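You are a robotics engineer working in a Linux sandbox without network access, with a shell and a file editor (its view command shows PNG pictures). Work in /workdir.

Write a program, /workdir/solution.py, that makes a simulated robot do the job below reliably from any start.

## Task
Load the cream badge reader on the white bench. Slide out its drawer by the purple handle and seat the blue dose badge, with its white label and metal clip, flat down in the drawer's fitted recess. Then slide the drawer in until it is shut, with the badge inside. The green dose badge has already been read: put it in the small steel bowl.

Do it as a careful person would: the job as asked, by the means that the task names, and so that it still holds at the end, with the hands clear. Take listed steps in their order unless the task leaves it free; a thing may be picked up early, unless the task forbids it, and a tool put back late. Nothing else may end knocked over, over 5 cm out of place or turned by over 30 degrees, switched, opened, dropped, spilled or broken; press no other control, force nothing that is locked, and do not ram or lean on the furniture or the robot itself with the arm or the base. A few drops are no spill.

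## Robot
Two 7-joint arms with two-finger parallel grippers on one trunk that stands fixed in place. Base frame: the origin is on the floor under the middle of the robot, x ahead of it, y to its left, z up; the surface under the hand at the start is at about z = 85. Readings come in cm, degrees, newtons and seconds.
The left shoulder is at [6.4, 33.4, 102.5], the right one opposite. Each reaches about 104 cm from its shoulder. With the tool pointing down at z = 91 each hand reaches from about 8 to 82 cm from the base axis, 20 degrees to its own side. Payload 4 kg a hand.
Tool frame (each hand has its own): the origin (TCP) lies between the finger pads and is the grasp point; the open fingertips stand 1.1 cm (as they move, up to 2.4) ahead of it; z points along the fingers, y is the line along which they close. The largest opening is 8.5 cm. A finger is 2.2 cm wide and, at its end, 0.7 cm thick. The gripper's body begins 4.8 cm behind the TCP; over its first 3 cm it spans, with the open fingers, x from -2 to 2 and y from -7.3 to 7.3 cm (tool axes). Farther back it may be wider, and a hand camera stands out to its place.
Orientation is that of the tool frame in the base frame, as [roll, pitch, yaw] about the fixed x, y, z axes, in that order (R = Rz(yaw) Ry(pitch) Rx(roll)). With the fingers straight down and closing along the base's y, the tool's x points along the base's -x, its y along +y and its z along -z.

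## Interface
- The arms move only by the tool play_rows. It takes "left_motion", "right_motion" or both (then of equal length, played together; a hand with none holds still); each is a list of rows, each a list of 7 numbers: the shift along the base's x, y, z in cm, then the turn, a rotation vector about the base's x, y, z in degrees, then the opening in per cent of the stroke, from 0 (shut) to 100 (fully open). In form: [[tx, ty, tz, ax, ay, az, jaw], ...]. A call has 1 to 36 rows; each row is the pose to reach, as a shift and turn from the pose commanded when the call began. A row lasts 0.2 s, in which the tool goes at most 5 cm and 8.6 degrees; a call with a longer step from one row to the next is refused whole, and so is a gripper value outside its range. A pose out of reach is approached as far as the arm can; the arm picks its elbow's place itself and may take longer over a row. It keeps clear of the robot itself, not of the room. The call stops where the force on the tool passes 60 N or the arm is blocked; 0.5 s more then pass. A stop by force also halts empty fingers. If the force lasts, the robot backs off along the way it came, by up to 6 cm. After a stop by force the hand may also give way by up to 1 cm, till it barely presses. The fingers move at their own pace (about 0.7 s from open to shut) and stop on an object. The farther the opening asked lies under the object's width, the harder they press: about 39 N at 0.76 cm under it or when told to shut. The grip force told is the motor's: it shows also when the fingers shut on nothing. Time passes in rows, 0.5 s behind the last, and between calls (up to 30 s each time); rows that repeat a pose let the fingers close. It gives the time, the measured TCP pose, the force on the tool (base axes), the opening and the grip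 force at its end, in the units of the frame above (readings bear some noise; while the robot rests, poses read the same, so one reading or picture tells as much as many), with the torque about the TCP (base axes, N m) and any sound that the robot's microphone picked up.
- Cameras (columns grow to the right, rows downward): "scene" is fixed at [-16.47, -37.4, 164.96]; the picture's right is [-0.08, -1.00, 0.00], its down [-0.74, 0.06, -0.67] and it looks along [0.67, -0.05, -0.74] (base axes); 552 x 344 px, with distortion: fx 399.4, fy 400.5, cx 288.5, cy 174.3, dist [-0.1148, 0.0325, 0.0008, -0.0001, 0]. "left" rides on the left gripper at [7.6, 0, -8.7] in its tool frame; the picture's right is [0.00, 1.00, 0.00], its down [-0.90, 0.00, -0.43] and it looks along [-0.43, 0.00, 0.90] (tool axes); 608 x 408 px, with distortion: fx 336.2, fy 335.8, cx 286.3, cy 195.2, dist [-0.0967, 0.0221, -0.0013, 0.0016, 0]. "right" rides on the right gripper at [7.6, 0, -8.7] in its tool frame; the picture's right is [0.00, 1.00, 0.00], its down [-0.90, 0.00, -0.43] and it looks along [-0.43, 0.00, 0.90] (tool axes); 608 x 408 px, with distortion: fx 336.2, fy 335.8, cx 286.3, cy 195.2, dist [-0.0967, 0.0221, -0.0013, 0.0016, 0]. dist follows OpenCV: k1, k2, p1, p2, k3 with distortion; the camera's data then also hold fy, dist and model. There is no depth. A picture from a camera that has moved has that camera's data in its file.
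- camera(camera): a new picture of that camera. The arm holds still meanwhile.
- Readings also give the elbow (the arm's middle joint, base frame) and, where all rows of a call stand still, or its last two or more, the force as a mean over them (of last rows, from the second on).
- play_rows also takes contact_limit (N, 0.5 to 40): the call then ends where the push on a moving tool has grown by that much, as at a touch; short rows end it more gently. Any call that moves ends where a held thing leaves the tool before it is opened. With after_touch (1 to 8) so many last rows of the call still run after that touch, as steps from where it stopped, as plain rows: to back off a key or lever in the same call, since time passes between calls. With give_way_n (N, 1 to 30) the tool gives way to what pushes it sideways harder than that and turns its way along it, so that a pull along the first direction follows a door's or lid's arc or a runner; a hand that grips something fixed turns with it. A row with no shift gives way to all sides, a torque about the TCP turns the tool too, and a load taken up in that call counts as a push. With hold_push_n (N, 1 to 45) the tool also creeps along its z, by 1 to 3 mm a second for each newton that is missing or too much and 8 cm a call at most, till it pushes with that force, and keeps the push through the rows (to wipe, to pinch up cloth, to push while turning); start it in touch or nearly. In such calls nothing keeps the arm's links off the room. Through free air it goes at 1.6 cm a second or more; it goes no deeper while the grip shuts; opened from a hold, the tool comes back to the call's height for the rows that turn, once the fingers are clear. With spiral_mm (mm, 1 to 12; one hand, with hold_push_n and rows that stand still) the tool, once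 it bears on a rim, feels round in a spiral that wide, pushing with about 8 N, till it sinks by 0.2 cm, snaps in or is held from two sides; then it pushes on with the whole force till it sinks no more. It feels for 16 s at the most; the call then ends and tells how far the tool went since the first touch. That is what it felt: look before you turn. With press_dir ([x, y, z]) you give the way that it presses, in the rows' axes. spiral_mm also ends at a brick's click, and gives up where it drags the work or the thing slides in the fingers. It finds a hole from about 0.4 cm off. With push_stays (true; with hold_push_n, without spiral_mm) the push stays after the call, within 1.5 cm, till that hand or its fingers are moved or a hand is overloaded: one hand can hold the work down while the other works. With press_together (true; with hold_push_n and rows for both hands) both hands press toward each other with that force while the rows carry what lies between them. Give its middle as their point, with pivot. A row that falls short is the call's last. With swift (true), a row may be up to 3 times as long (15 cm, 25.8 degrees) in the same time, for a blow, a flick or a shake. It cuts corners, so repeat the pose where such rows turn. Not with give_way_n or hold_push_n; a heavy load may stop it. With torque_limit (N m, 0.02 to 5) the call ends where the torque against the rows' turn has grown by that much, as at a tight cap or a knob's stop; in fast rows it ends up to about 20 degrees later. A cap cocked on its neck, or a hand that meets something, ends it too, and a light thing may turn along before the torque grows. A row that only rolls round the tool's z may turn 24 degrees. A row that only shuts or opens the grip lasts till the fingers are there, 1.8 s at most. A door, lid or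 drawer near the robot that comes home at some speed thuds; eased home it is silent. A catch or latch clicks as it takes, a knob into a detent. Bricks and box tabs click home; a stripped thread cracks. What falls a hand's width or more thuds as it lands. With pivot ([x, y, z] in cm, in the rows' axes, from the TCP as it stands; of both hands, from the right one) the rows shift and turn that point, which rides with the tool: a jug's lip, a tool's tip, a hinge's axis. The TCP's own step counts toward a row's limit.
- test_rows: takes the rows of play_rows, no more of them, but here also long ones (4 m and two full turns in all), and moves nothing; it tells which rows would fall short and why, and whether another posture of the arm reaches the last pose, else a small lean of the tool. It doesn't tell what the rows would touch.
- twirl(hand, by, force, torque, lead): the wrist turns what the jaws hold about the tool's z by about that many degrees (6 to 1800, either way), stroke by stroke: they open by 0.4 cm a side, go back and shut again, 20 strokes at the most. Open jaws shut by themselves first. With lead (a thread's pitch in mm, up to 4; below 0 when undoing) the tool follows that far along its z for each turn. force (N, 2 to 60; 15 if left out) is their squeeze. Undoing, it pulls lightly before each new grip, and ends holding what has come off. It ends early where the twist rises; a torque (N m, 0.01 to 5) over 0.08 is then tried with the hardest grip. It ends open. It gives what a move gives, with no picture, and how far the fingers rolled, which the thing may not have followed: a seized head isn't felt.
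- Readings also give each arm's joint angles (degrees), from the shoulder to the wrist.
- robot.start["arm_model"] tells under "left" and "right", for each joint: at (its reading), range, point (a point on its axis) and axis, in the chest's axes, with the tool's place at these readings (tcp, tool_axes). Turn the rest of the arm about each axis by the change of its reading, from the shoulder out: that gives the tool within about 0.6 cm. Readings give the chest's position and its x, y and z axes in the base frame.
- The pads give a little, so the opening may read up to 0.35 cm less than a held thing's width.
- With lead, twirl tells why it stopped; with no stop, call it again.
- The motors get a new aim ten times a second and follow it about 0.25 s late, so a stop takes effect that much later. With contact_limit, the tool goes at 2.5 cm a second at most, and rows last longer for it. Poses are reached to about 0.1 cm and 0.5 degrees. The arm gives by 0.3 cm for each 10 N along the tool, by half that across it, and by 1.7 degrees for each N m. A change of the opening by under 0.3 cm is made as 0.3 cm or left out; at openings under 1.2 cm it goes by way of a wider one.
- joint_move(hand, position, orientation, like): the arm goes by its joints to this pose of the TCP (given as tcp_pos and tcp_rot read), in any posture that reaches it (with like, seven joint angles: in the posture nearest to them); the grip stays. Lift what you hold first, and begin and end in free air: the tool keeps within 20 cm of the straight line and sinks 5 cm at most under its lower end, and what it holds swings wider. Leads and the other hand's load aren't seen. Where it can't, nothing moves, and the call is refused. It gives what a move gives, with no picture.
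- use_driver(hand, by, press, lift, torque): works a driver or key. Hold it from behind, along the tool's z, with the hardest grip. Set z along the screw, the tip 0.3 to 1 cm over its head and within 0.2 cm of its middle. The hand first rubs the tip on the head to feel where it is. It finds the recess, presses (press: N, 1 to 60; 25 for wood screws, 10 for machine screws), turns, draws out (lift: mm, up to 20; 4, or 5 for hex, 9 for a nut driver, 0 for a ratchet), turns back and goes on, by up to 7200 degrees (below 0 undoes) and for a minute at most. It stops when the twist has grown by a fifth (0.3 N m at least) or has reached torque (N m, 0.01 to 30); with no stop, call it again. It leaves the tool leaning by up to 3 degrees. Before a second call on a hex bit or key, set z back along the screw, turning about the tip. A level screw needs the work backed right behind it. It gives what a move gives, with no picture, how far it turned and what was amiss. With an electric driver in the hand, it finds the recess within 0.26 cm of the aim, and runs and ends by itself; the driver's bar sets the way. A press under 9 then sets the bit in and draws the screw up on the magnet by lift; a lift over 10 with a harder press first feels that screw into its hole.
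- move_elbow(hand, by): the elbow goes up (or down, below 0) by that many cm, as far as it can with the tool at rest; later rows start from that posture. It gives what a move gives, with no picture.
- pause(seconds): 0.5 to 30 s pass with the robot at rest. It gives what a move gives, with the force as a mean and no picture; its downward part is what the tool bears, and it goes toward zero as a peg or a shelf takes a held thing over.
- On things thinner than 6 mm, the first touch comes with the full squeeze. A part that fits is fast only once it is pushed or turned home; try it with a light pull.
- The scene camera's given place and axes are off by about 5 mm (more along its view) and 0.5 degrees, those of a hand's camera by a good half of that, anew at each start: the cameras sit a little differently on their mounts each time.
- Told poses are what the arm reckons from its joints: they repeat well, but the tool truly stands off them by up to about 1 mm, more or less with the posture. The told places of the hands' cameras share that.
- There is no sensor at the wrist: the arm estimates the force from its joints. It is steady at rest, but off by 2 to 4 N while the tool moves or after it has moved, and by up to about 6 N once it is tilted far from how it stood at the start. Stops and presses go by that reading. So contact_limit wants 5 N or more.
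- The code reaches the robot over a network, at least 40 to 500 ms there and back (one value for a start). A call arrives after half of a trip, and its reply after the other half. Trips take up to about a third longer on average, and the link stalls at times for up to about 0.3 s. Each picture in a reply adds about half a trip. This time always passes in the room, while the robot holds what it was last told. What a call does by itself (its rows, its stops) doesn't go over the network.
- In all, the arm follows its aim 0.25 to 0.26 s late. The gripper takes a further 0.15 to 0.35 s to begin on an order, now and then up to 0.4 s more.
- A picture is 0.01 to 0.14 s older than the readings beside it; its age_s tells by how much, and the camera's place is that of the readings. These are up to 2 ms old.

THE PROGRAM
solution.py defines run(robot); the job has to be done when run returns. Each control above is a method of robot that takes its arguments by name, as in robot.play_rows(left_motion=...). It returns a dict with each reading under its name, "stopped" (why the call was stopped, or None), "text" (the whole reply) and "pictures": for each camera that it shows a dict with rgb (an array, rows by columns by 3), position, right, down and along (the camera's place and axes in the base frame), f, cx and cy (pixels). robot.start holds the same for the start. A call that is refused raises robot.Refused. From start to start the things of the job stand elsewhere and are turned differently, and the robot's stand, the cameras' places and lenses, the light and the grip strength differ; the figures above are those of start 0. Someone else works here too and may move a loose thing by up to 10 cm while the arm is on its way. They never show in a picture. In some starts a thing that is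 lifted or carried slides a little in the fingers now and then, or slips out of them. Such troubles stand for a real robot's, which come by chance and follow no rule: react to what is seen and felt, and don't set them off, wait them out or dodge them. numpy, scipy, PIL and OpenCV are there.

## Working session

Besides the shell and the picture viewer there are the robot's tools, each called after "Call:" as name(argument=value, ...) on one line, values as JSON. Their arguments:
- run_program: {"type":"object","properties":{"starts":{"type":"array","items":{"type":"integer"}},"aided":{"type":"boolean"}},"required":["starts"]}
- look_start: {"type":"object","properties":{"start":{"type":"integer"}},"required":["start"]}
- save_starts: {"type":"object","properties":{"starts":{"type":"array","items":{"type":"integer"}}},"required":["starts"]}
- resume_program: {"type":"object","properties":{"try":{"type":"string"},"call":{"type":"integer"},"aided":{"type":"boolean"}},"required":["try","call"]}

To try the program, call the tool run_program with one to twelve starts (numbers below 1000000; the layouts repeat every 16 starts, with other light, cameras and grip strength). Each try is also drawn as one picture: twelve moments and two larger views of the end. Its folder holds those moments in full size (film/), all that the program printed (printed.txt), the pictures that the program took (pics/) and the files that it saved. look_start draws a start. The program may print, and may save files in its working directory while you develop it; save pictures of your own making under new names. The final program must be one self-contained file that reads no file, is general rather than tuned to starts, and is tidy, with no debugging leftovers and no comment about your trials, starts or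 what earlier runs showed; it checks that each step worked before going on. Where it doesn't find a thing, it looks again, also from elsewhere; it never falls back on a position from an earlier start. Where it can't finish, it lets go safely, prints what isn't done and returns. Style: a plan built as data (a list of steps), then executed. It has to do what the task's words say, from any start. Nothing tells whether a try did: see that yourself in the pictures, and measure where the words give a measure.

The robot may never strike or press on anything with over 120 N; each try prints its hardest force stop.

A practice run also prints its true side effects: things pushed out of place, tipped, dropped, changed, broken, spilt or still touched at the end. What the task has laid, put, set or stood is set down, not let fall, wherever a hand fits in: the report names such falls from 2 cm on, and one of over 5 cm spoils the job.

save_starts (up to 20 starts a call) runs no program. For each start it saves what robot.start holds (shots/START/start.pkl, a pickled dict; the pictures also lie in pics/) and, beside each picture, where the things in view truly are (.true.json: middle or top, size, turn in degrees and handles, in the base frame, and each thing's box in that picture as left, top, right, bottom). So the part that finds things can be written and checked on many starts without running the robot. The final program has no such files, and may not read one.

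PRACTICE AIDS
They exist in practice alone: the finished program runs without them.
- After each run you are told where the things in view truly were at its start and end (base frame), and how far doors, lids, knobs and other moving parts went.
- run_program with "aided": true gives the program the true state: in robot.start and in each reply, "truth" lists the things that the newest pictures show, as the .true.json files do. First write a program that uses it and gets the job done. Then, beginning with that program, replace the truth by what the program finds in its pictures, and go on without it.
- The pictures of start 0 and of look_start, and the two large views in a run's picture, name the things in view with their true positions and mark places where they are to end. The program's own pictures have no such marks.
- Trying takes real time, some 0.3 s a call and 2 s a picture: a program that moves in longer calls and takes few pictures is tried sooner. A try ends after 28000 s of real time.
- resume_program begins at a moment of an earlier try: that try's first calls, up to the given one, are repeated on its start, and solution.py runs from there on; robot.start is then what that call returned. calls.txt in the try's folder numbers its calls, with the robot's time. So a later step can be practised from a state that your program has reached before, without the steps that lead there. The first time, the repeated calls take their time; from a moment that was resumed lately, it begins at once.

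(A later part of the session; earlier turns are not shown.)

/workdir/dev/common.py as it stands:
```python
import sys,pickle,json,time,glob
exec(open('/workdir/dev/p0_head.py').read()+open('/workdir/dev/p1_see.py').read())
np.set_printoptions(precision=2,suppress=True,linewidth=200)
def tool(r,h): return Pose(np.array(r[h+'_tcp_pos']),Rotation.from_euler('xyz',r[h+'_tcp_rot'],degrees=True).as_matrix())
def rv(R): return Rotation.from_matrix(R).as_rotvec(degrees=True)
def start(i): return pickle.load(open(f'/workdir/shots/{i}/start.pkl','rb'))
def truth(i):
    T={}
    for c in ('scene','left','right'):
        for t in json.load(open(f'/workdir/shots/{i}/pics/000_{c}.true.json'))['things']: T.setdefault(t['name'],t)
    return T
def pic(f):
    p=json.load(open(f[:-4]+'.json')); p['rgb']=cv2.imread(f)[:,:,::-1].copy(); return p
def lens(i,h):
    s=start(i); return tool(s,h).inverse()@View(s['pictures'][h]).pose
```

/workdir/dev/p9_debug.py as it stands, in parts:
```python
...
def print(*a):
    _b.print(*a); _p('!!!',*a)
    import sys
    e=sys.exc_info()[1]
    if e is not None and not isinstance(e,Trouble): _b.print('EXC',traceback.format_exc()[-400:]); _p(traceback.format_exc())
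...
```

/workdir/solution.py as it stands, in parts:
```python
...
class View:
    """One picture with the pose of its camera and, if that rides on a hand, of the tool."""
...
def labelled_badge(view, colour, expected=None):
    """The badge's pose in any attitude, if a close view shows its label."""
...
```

View /tmp/v.png

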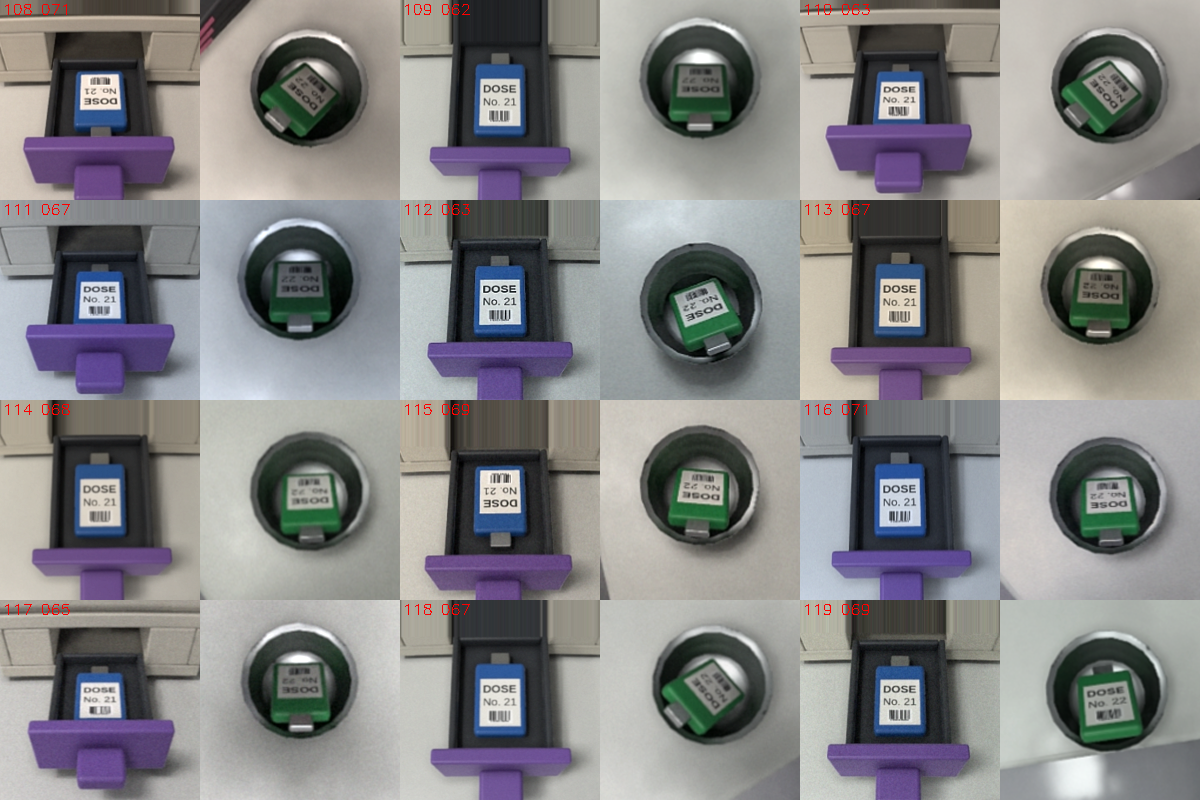

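View /workdir/runs/023_start116/film.png

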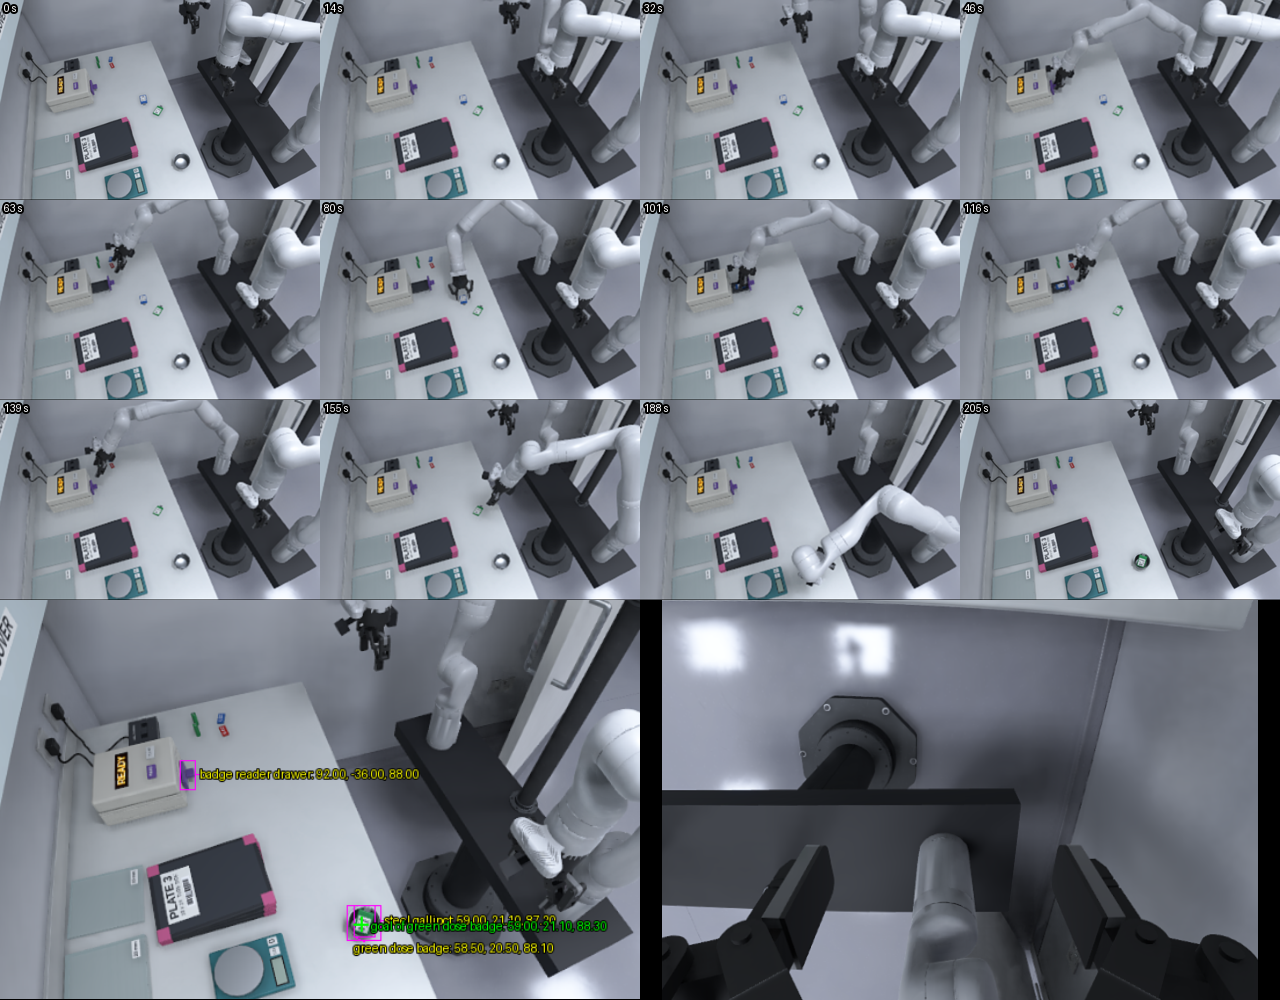

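Call:
run_program(starts=[120,121,122,123,2000,3001,4005,5003,60013,70008,800009,900010])

```text
start 120: the program ran to its end; ended at 173 s after 89 calls; force stops 0; side effects: none; picture: runs/024_start120/film.png
truly, at the start (base frame, cm): badge reader drawer middle [92.3, -25.0, 88.0], slid to 0.0 (shut 0.0, open 10.0); blue dose badge middle [66.1, -22.2, 85.4], turned -84.0 degrees; green dose badge middle [52.0, -13.2, 85.4], turned -119.0 degrees; steel gallipot middle [55.0, 20.0, 87.2], turned 50.0 degrees; right top view marker middle [73.7, -47.5, 85.3], turned -76.0 degrees; left top view marker middle [74.1, -53.5, 85.3], turned -101.0 degrees
truly, at the end (base frame, cm): badge reader drawer middle [92.3, -25.0, 88.0], slid to 0.0 (shut 0.0, open 10.0); green dose badge middle [54.7, 20.1, 87.8], turned -101.0 degrees; steel gallipot middle [55.0, 20.0, 87.2], turned 50.0 degrees
truly, parts that move: badge reader drawer slides from 0 (shut) to 100 (open) mm: 0 at the start, 0 to 97.1 on the way, 0 at the end; badge clear key slides from 0 (shut) to 3 (open) mm: -0 at the start, -0 to -0 on the way, -0 at the end; badge read key slides from 0 (shut) to 3 (open) mm: -0 at the start, -0 to -0 on the way, -0 at the end; badge drawer slides from 0 (shut) to 540 (open) mm: 0 at the start, 0 to 0 on the way, 0 at the end; gauge zero key slides from 0 (shut) to 3 (open) mm: -0 at the start, -0 to -0 on the way, -0 at the end; gauge power key slides from 0 (shut) to 3 (open) mm: -0 at the start, -0 to -0 on the way, -0 at the end
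All done.

start 121: the program ran to its end; ended at 187 s after 94 calls; force stops 0; side effects: none; picture: runs/024_start121/film.png
truly, at the start (base frame, cm): badge reader drawer middle [91.7, -25.9, 88.0], slid to 0.0 (shut 0.0, open 10.0); blue dose badge middle [62.1, -21.5, 85.4], turned 151.0 degrees; badge reader bay top [94.3, -25.7, 87.5], turned -85.0 degrees; green dose badge middle [47.3, -15.4, 85.4], turned -66.0 degrees; steel gallipot middle [47.8, 19.1, 87.2], turned 17.0 degrees
truly, at the end (base frame, cm): badge reader drawer middle [91.7, -25.9, 88.0], slid to 0.0 (shut 0.0, open 10.0); blue dose badge middle [94.3, -25.7, 87.9], turned 95.0 degrees; green dose badge middle [47.7, 19.4, 87.8], turned -160.0 degrees; steel gallipot middle [47.8, 19.1, 87.2], turned 17.0 degrees
truly, parts that move: badge reader drawer slides from 0 (shut) to 100 (open) mm: 0 at the start, 0 to 97.8 on the way, 0 at the end; badge read key slides from 0 (shut) to 3 (open) mm: -0 at the start, -0 to -0 on the way, -0 at the end; badge clear key slides from 0 (shut) to 3 (open) mm: -0 at the start, -0 to -0 on the way, -0 at the end; gauge zero key slides from 0 (shut) to 3 (open) mm: -0 at the start, -0 to -0 on the way, -0 at the end; gauge power key slides from 0 (shut) to 3 (open) mm: -0 at the start, -0 to -0 on the way, -0 at the end
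All done.

start 122: the program ran to its end; ended at 197 s after 108 calls; force stops 0; side effects: none; picture: runs/024_start122/film.png
truly, at the start (base frame, cm): badge reader drawer middle [92.4, -28.8, 88.0], slid to 0.0 (shut 0.0, open 10.0); blue dose badge middle [64.4, -20.0, 85.4], turned 145.0 degrees; badge reader bay top [95.0, -28.5, 87.5], turned -83.0 degrees; green dose badge middle [49.5, -11.1, 85.4], turned -64.0 degrees; steel gallipot middle [57.8, 5.3, 87.2], turned -94.0 degrees; gauge zero key middle [70.3, 21.6, 87.4], slid to -0.0 (shut 0.0, open 0.3); gauge power key middle [70.0, 23.9, 87.4], slid to -0.0 (shut 0.0, open 0.3); third plate cassette middle [83.1, 6.4, 88.7], turned -79.0 degrees; second plate cassette middle [83.1, 6.4, 87.2], turned -81.0 degrees; first plate cassette middle [83.1, 6.4, 85.7], turned -83.0 degrees; force gauge middle [75.5, 26.6, 87.0], turned -83.0 degrees
truly, at the end (base frame, cm): badge reader drawer middle [92.4, -28.8, 88.0], slid to 0.01 (shut 0.0, open 10.0); blue dose badge middle [95.0, -28.6, 87.9], turned 96.0 degrees; green dose badge middle [57.7, 5.6, 87.8], turned -145.0 degrees; steel gallipot middle [57.8, 5.3, 87.2], turned -94.0 degrees
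truly, parts that move: badge reader drawer slides from 0 (shut) to 100 (open) mm: 0 at the start, 0 to 98.8 on the way, 0.1 at the end; gauge zero key slides from 0 (shut) to 3 (open) mm: -0 at the start, -0 to -0 on the way, -0 at the end; gauge power key slides from 0 (shut) to 3 (open) mm: -0 at the start, -0 to -0 on the way, -0 at the end; badge read key slides from 0 (shut) to 3 (open) mm: -0 at the start, -0 to -0 on the way, -0 at the end; badge clear key slides from 0 (shut) to 3 (open) mm: -0 at the start, -0 to -0 on the way, -0 at the end; badge drawer slides from 0 (shut) to 540 (open) mm: 0 at the start, 0 to 0 on the way, 0 at the end
seat the blue badge: the fingers missed the blue badge
All done.

start 123: the program ran to its end; ended at 237 s after 120 calls; force stops 0; side effects: none; picture: runs/024_start123/film.png
truly, at the start (base frame, cm): badge reader drawer middle [92.8, -27.3, 88.0], slid to 0.0 (shut 0.0, open 10.0); blue dose badge middle [60.9, -15.2, 85.4], turned 5.0 degrees; green dose badge middle [54.4, -5.4, 85.4], turned 101.0 degrees; steel gallipot middle [58.0, 20.8, 87.2], turned -16.0 degrees
truly, at the end (base frame, cm): badge reader drawer middle [92.8, -27.3, 88.0], slid to 0.0 (shut 0.0, open 10.0); green dose badge middle [57.2, 20.6, 88.2], turned 110.0 degrees; steel gallipot middle [58.0, 20.8, 87.2], turned -17.0 degrees
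truly, parts that move: badge reader drawer slides from 0 (shut) to 100 (open) mm: 0 at the start, 0 to 97.7 on the way, 0 at the end; badge clear key slides from 0 (shut) to 3 (open) mm: -0 at the start, -0 to -0 on the way, -0 at the end; badge read key slides from 0 (shut) to 3 (open) mm: -0 at the start, -0 to -0 on the way, -0 at the end; badge drawer slides from 0 (shut) to 540 (open) mm: 0 at the start, 0 to 0 on the way, 0 at the end; gauge zero key slides from 0 (shut) to 3 (open) mm: -0 at the start, -0 to -0 on the way, -0 at the end; gauge power key slides from 0 (shut) to 3 (open) mm: -0 at the start, -0 to -0 on the way, -0 at the end
seat the blue badge: stopped in row 15 (right hand): the held thing left the tool; the commanded pose is now the measured one
seat the blue badge: the fingers missed the blue badge
All done.

start 2000: the program ran to its end; ended at 182 s after 90 calls; force stops 0; side effects: none; picture: runs/024_start2000/film.png
truly, at the start (base frame, cm): badge reader drawer middle [51.2, -86.6, 88.0], slid to 0.0 (shut 0.0, open 10.0); blue dose badge middle [41.4, -58.5, 85.4], turned -154.0 degrees; badge reader bay top [53.1, -88.4, 87.5], turned -132.0 degrees; green dose badge middle [38.6, -48.5, 85.4], turned -167.0 degrees; steel gallipot middle [27.3, -57.2, 87.2], turned 27.0 degrees
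truly, at the end (base frame, cm): badge reader drawer middle [51.2, -86.6, 88.0], slid to 0.0 (shut 0.0, open 10.0); green dose badge middle [27.3, -57.8, 88.1], turned 161.0 degrees; steel gallipot middle [27.5, -57.1, 87.2], turned 26.0 degrees
truly, parts that move: badge reader drawer slides from 0 (shut) to 100 (open) mm: 0 at the start, 0 to 97.2 on the way, 0 at the end; badge read key slides from 0 (shut) to 3 (open) mm: -0 at the start, -0 to -0 on the way, -0 at the end; badge clear key slides from 0 (shut) to 3 (open) mm: -0 at the start, -0 to -0 on the way, -0 at the end; badge drawer slides from 0 (shut) to 540 (open) mm: 0 at the start, 0 to 0 on the way, 0 at the end; gauge zero key slides from 0 (shut) to 3 (open) mm: -0 at the start, -0 to -0 on the way, -0 at the end; gauge power key slides from 0 (shut) to 3 (open) mm: -0 at the start, -0 to -0 on the way, -0 at the end
All done.

start 3001: the program ran to its end; ended at 178 s after 94 calls; force stops 0; side effects: none; picture: runs/024_start3001/film.png
truly, at the start (base frame, cm): badge reader drawer middle [91.7, -25.9, 88.0], slid to 0.0 (shut 0.0, open 10.0); blue dose badge middle [62.0, -21.5, 85.4], turned 150.0 degrees; green dose badge middle [47.3, -15.4, 85.4], turned -66.0 degrees; steel gallipot middle [47.9, 19.0, 87.2], turned 17.0 degrees; gauge zero key middle [71.0, 25.1, 87.4], slid to -0.0 (shut 0.0, open 0.3); gauge power key middle [70.8, 27.4, 87.4], slid to -0.0 (shut 0.0, open 0.3); third plate cassette middle [83.4, 9.5, 88.7], turned -81.0 degrees; second plate cassette middle [83.4, 9.5, 87.2], turned -83.0 degrees; first plate cassette middle [83.4, 9.5, 85.7], turned -85.0 degrees; force gauge middle [76.4, 30.0, 87.0], turned -85.0 degrees
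truly, at the end (base frame, cm): badge reader drawer middle [91.7, -25.9, 88.0], slid to 0.0 (shut 0.0, open 10.0); blue dose badge middle [94.2, -25.7, 87.9], turned 95.0 degrees; green dose badge middle [47.7, 19.3, 87.8], turned -158.0 degrees; steel gallipot middle [47.8, 19.0, 87.2], turned 17.0 degrees
truly, parts that move: badge reader drawer slides from 0 (shut) to 100 (open) mm: 0 at the start, 0 to 97.9 on the way, 0 at the end; gauge zero key slides from 0 (shut) to 3 (open) mm: -0 at the start, -0 to -0 on the way, -0 at the end; gauge power key slides from 0 (shut) to 3 (open) mm: -0 at the start, -0 to -0 on the way, -0 at the end; badge clear key slides from 0 (shut) to 3 (open) mm: -0 at the start, -0 to -0 on the way, -0 at the end; badge read key slides from 0 (shut) to 3 (open) mm: -0 at the start, -0 to -0 on the way, -0 at the end; badge drawer slides from 0 (shut) to 540 (open) mm: 0 at the start, 0 to 0 on the way, 0 at the end
All done.

start 4005: the program ran to its end; ended at 167 s after 89 calls; force stops 0; side effects: none; picture: runs/024_start4005/film.png
truly, at the start (base frame, cm): badge reader drawer middle [95.3, 46.6, 88.0], slid to 0.0 (shut 0.0, open 10.0); blue dose badge middle [69.2, 21.2, 85.4], turned -74.0 degrees; green dose badge middle [50.0, 28.7, 85.4], turned 102.0 degrees; steel gallipot middle [39.0, 56.0, 87.2], turned -176.0 degrees; gauge zero key middle [44.1, 66.7, 87.4], slid to -0.0 (shut 0.0, open 0.3); gauge power key middle [42.3, 68.2, 87.4], slid to -0.0 (shut 0.0, open 0.3); force gauge middle [44.2, 74.0, 87.0], turned -38.0 degrees; third plate cassette middle [63.9, 65.0, 88.7], turned -34.0 degrees; second plate cassette middle [63.9, 65.0, 87.2], turned -36.0 degrees; first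 plate cassette middle [63.9, 65.0, 85.7], turned -38.0 degrees
truly, at the end (base frame, cm): badge reader drawer middle [95.3, 46.6, 88.0], slid to 0.0 (shut 0.0, open 10.0); green dose badge middle [38.3, 55.9, 88.1], turned 94.0 degrees; steel gallipot middle [39.0, 56.0, 87.2], turned -176.0 degrees; gauge zero key middle [44.1, 66.7, 87.4], slid to -0.0 (shut 0.0, open 0.3)
truly, parts that move: badge reader drawer slides from 0 (shut) to 100 (open) mm: 0 at the start, 0 to 97 on the way, 0 at the end; gauge zero key slides from 0 (shut) to 3 (open) mm: -0 at the start, -0 to -0 on the way, -0 at the end; gauge power key slides from 0 (shut) to 3 (open) mm: -0 at the start, -0 to -0 on the way, -0 at the end; badge read key slides from 0 (shut) to 3 (open) mm: -0 at the start, -0 to -0 on the way, -0 at the end; badge clear key slides from 0 (shut) to 3 (open) mm: -0 at the start, -0 to -0 on the way, -0 at the end; badge drawer slides from 0 (shut) to 540 (open) mm: 0 at the start, 0 to 0 on the way, 0 at the end
All done.

start 5003: the program ran to its end; ended at 202 s after 100 calls; force stops 0; side effects: none; picture: runs/024_start5003/film.png
truly, at the start (base frame, cm): badge reader drawer middle [92.8, -27.3, 88.0], slid to 0.0 (shut 0.0, open 10.0); blue dose badge middle [60.9, -15.2, 85.4], turned 5.0 degrees; badge reader bay top [95.4, -27.2, 87.5], turned -88.0 degrees; green dose badge middle [54.4, -5.4, 85.4], turned 101.0 degrees; steel gallipot middle [58.0, 20.8, 87.2], turned -16.0 degrees
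truly, at the end (base frame, cm): badge reader drawer middle [92.8, -27.3, 88.0], slid to 0.0 (shut 0.0, open 10.0); green dose badge middle [57.3, 20.6, 88.2], turned 109.0 degrees; steel gallipot middle [58.1, 20.8, 87.2], turned -17.0 degrees
truly, parts that move: badge reader drawer slides from 0 (shut) to 100 (open) mm: 0 at the start, 0 to 98.4 on the way, 0 at the end; badge read key slides from 0 (shut) to 3 (open) mm: -0 at the start, -0 to -0 on the way, -0 at the end; badge clear key slides from 0 (shut) to 3 (open) mm: -0 at the start, -0 to -0 on the way, -0 at the end; badge drawer slides from 0 (shut) to 540 (open) mm: 0 at the start, 0 to 0 on the way, 0 at the end; gauge zero key slides from 0 (shut) to 3 (open) mm: -0 at the start, -0 to -0 on the way, -0 at the end; gauge power key slides from 0 (shut) to 3 (open) mm: -0 at the start, -0 to -0 on the way, -0 at the end
seat the blue badge: the blue badge is not as it was seen before
All done.

start 60013: the program ran to its end; ended at 280 s after 127 calls; force stops 0; side effects: none; picture: runs/024_start60013/film.png
truly, at the start (base frame, cm): badge reader drawer middle [39.8, -87.4, 88.0], slid to 0.0 (shut 0.0, open 10.0); blue dose badge middle [23.5, -66.7, 85.4], turned -123.0 degrees; green dose badge middle [31.3, -51.5, 85.4], turned -39.0 degrees; steel gallipot middle [44.8, -34.2, 87.2], turned 21.0 degrees; thin aluminium filter middle [82.3, 6.9, 85.3], turned -43.0 degrees; third plate cassette middle [60.6, -57.6, 88.7], turned -129.0 degrees; second plate cassette middle [60.6, -57.6, 87.2], turned -131.0 degrees; first plate cassette middle [60.6, -57.6, 85.7], turned -133.0 degrees; gauge zero key middle [63.8, -37.9, 87.4], slid to -0.0 (shut 0.0, open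 0.3); gauge power key middle [65.4, -36.2, 87.4], slid to -0.0 (shut 0.0, open 0.3)
truly, at the end (base frame, cm): badge reader drawer middle [39.8, -87.4, 88.0], slid to 0.0 (shut 0.0, open 10.0); green dose badge middle [44.8, -33.5, 88.2], turned -2.0 degrees; steel gallipot middle [44.8, -34.4, 87.2], turned 21.0 degrees; gauge zero key middle [63.8, -37.9, 87.4], slid to -0.0 (shut 0.0, open 0.3); gauge power key middle [65.4, -36.2, 87.4], slid to -0.0 (shut 0.0, open 0.3); third plate cassette middle [60.6, -57.6, 88.7], turned -129.0 degrees
truly, parts that move: badge reader drawer slides from 0 (shut) to 100 (open) mm: 0 at the start, 0 to 98.1 on the way, 0 at the end; gauge zero key slides from 0 (shut) to 3 (open) mm: -0 at the start, -0 to -0 on the way, -0 at the end; gauge power key slides from 0 (shut) to 3 (open) mm: -0 at the start, -0 to -0 on the way, -0 at the end; badge read key slides from 0 (shut) to 3 (open) mm: -0 at the start, -0 to -0 on the way, -0 at the end; badge clear key slides from 0 (shut) to 3 (open) mm: -0 at the start, -0 to -0 on the way, -0 at the end
seat the blue badge: the fingers missed the blue badge
put the green badge in the bowl: stopped in row 4 (right hand): the held thing left the tool; the commanded pose is now the measured one
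All done.

start 70008: the program ran to its end; ended at 179 s after 91 calls; force stops 0; side effects: none; picture: runs/024_start70008/film.png
truly, at the start (base frame, cm): badge reader drawer middle [92.3, -25.0, 88.0], slid to 0.0 (shut 0.0, open 10.0); blue dose badge middle [66.1, -22.2, 85.4], turned -84.0 degrees; green dose badge middle [52.0, -13.2, 85.4], turned -119.0 degrees; steel gallipot middle [55.0, 20.0, 87.2], turned 50.0 degrees; gauge zero key middle [72.2, 26.2, 87.4], slid to -0.0 (shut 0.0, open 0.3); gauge power key middle [72.0, 28.5, 87.4], slid to -0.0 (shut 0.0, open 0.3); third plate cassette middle [84.4, 10.5, 88.7], turned -82.0 degrees; second plate cassette middle [84.4, 10.5, 87.2], turned -84.0 degrees
truly, at the end (base frame, cm): badge reader drawer middle [92.3, -25.0, 88.0], slid to 0.0 (shut 0.0, open 10.0); green dose badge middle [54.7, 20.1, 87.8], turned -100.0 degrees; steel gallipot middle [55.0, 20.0, 87.2], turned 50.0 degrees
truly, parts that move: badge reader drawer slides from 0 (shut) to 100 (open) mm: 0 at the start, 0 to 97.4 on the way, 0 at the end; gauge zero key slides from 0 (shut) to 3 (open) mm: -0 at the start, -0 to -0 on the way, -0 at the end; gauge power key slides from 0 (shut) to 3 (open) mm: -0 at the start, -0 to -0 on the way, -0 at the end; badge clear key slides from 0 (shut) to 3 (open) mm: -0 at the start, -0 to -0 on the way, -0 at the end; badge read key slides from 0 (shut) to 3 (open) mm: -0 at the start, -0 to -0 on the way, -0 at the end; badge drawer slides from 0 (shut) to 540 (open) mm: 0 at the start, 0 to 0 on the way, 0 at the end
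All done.

start 800009: the program ran to its end; ended at 207 s after 108 calls; force stops 0; side effects: none; picture: runs/024_start800009/film.png
truly, at the start (base frame, cm): badge reader drawer middle [91.7, -25.9, 88.0], slid to 0.0 (shut 0.0, open 10.0); blue dose badge middle [62.1, -21.5, 85.4], turned 151.0 degrees; green dose badge middle [47.3, -15.4, 85.4], turned -66.0 degrees; steel gallipot middle [47.8, 19.1, 87.2], turned 17.0 degrees; gauge zero key middle [71.0, 25.1, 87.4], slid to -0.0 (shut 0.0, open 0.3); gauge power key middle [70.8, 27.4, 87.4], slid to -0.0 (shut 0.0, open 0.3); force gauge middle [76.3, 30.0, 87.0], turned -85.0 degrees; third plate cassette middle [83.4, 9.5, 88.7], turned -81.0 degrees
truly, at the end (base frame, cm): badge reader drawer middle [91.7, -25.9, 88.0], slid to 0.0 (shut 0.0, open 10.0); blue dose badge middle [94.2, -25.7, 87.9], turned 94.0 degrees; green dose badge middle [47.6, 19.3, 87.8], turned -127.0 degrees; steel gallipot middle [47.9, 19.1, 87.2], turned 17.0 degrees
truly, parts that move: badge reader drawer slides from 0 (shut) to 100 (open) mm: 0 at the start, 0 to 98.7 on the way, 0 at the end; gauge zero key slides from 0 (shut) to 3 (open) mm: -0 at the start, -0 to -0 on the way, -0 at the end; gauge power key slides from 0 (shut) to 3 (open) mm: -0 at the start, -0 to -0 on the way, -0 at the end; badge read key slides from 0 (shut) to 3 (open) mm: -0 at the start, -0 to -0 on the way, -0 at the end; badge clear key slides from 0 (shut) to 3 (open) mm: -0 at the start, -0 to -0 on the way, -0 at the end; badge drawer slides from 0 (shut) to 540 (open) mm: 0 at the start, 0 to 0 on the way, 0 at the end
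seat the blue badge: the fingers missed the blue badge
All done.

start 900010: the program ran to its end; ended at 179 s after 91 calls; force stops 0; side effects: none; picture: runs/024_start900010/film.png
truly, at the start (base frame, cm): badge reader drawer middle [92.3, -28.8, 88.0], slid to 0.0 (shut 0.0, open 10.0); blue dose badge middle [64.4, -20.0, 85.4], turned 145.0 degrees; badge reader bay top [95.0, -28.5, 87.5], turned -83.0 degrees; green dose badge middle [49.5, -11.1, 85.4], turned -64.0 degrees; steel gallipot middle [57.8, 5.2, 87.2], turned -94.0 degrees
truly, at the end (base frame, cm): badge reader drawer middle [92.3, -28.8, 88.0], slid to 0.01 (shut 0.0, open 10.0); blue dose badge middle [94.9, -28.6, 87.9], turned 96.0 degrees; badge reader bay top [94.9, -28.5, 87.5], turned -83.0 degrees; green dose badge middle [57.6, 5.5, 87.8], turned -142.0 degrees; steel gallipot middle [57.8, 5.3, 87.2], turned -94.0 degrees
truly, parts that move: badge reader drawer slides from 0 (shut) to 100 (open) mm: 0 at the start, 0 to 97.9 on the way, 0.1 at the end; badge clear key slides from 0 (shut) to 3 (open) mm: -0 at the start, -0 to -0 on the way, -0 at the end; badge read key slides from 0 (shut) to 3 (open) mm: -0 at the start, -0 to -0 on the way, -0 at the end; gauge power key slides from 0 (shut) to 3 (open) mm: -0 at the start, -0 to -0 on the way, -0 at the end; gauge zero key slides from 0 (shut) to 3 (open) mm: -0 at the start, -0 to -0 on the way, -0 at the end
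All done.
```

```bash
cd /workdir && md5sum solution.py dev/clean_v1.py runs/024_start900010/solution.py && python3 dev/verify.py 024 && cd dev && python3 - <<'E'
from common import *
for n in (122,123,5003,60013,800009):
    fs=sorted(f for f in glob.glob(f'/workdir/runs/024_start{n}/pics/*.png') if not f.split('/')[-1].startswith('000'))
    for col in ('blue','green') if n==60013 else ('blue',):
        out=[];last=None
        for f in fs:
            b=labelled_badge(View(pic(f)),col)
            if b is not None and (last is None or np.linalg.norm(b.p-last)>1.0):
                out.append(f"{f.split('/')[-1][:3]}:{b.p.round(1).tolist()} h{b.heading:.0f}"); last=b.p
        print(n,col,' | '.join(out).replace(', ',','))
E
```

```text
2d23a2a484c62deeb67f96b5279ac67b  solution.py
2d23a2a484c62deeb67f96b5279ac67b  dev/clean_v1.py
2d23a2a484c62deeb67f96b5279ac67b  runs/024_start900010/solution.py
122 blue 034:[64.5,-19.6,85.8] h-124 | 052:[66.7,-28.8,86.0] h-125 | 068:[71.6,-31.1,92.6] h-174 | 072:[85.4,-29.7,90.2] h-174 | 081:[85.5,-29.7,88.2] h-174
123 blue 035:[60.8,-15.8,85.2] h96 | 054:[67.4,-24.0,85.1] h31 | 072:[62.1,-21.5,85.2] h30 | 083:[71.1,-28.3,92.1] h2 | 088:[85.1,-27.6,89.5] h2 | 096:[85.1,-27.6,87.6] h2
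5003 blue 035:[60.9,-15.9,85.3] h95 | 040:[68.2,-16.2,85.2] h95 | 059:[70.8,-28.4,92.1] h2 | 064:[84.9,-27.8,89.8] h3 | 073:[85.0,-27.8,87.7] h3
60013 blue 035:[22.9,-66.3,85.0] h-33 | 050:[17.8,-58.7,84.9] h-34 | 070:[24.4,-73.4,91.8] h137 | 075:[34.7,-82.9,89.8] h137 | 084:[34.7,-83.0,87.7] h137
60013 green 054:[30.8,-51.7,85.2] h52 | 146:[44.7,-33.8,93.7] h90 | 156:[44.6,-33.8,87.4] h88
800009 blue 032:[61.9,-21.1,85.5] h-119 | 050:[69.6,-23.8,85.2] h-118 | 066:[70.8,-27.7,92.0] h-174 | 070:[84.7,-26.5,89.8] h-175 | 079:[84.8,-26.6,87.7] h-176
```

View /tmp/v.png

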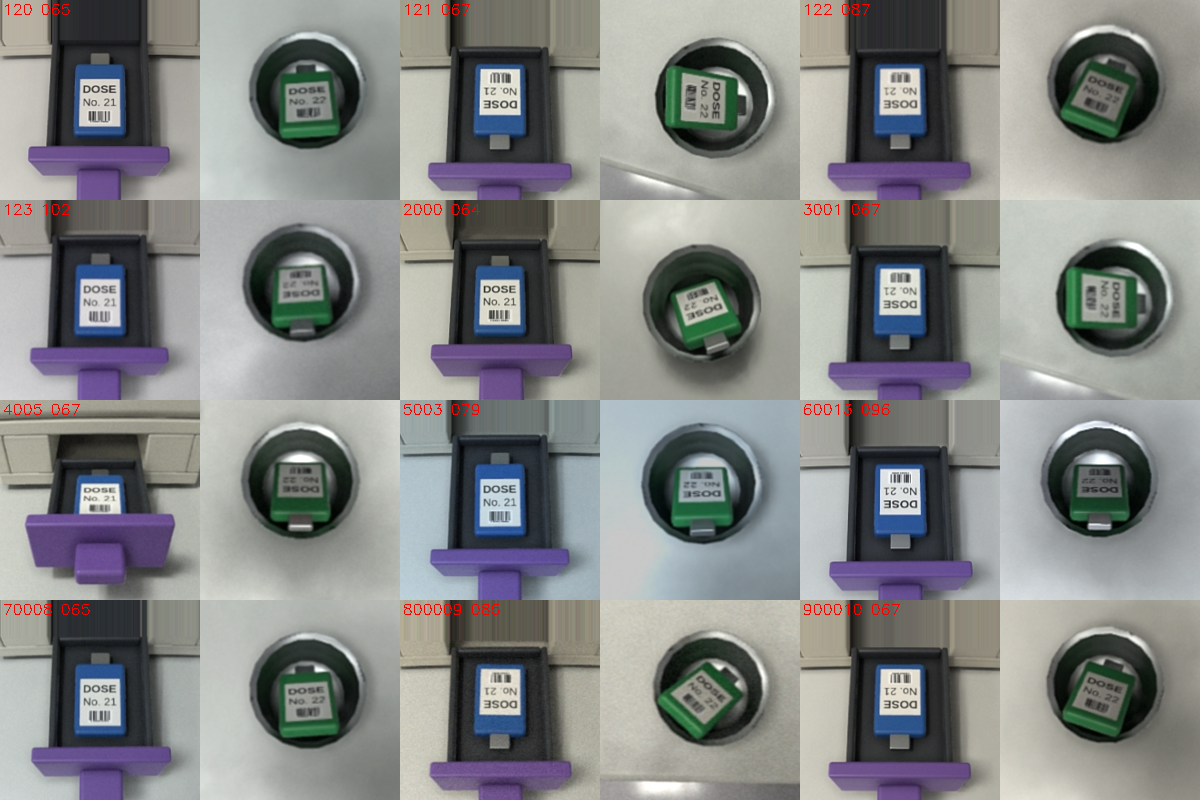

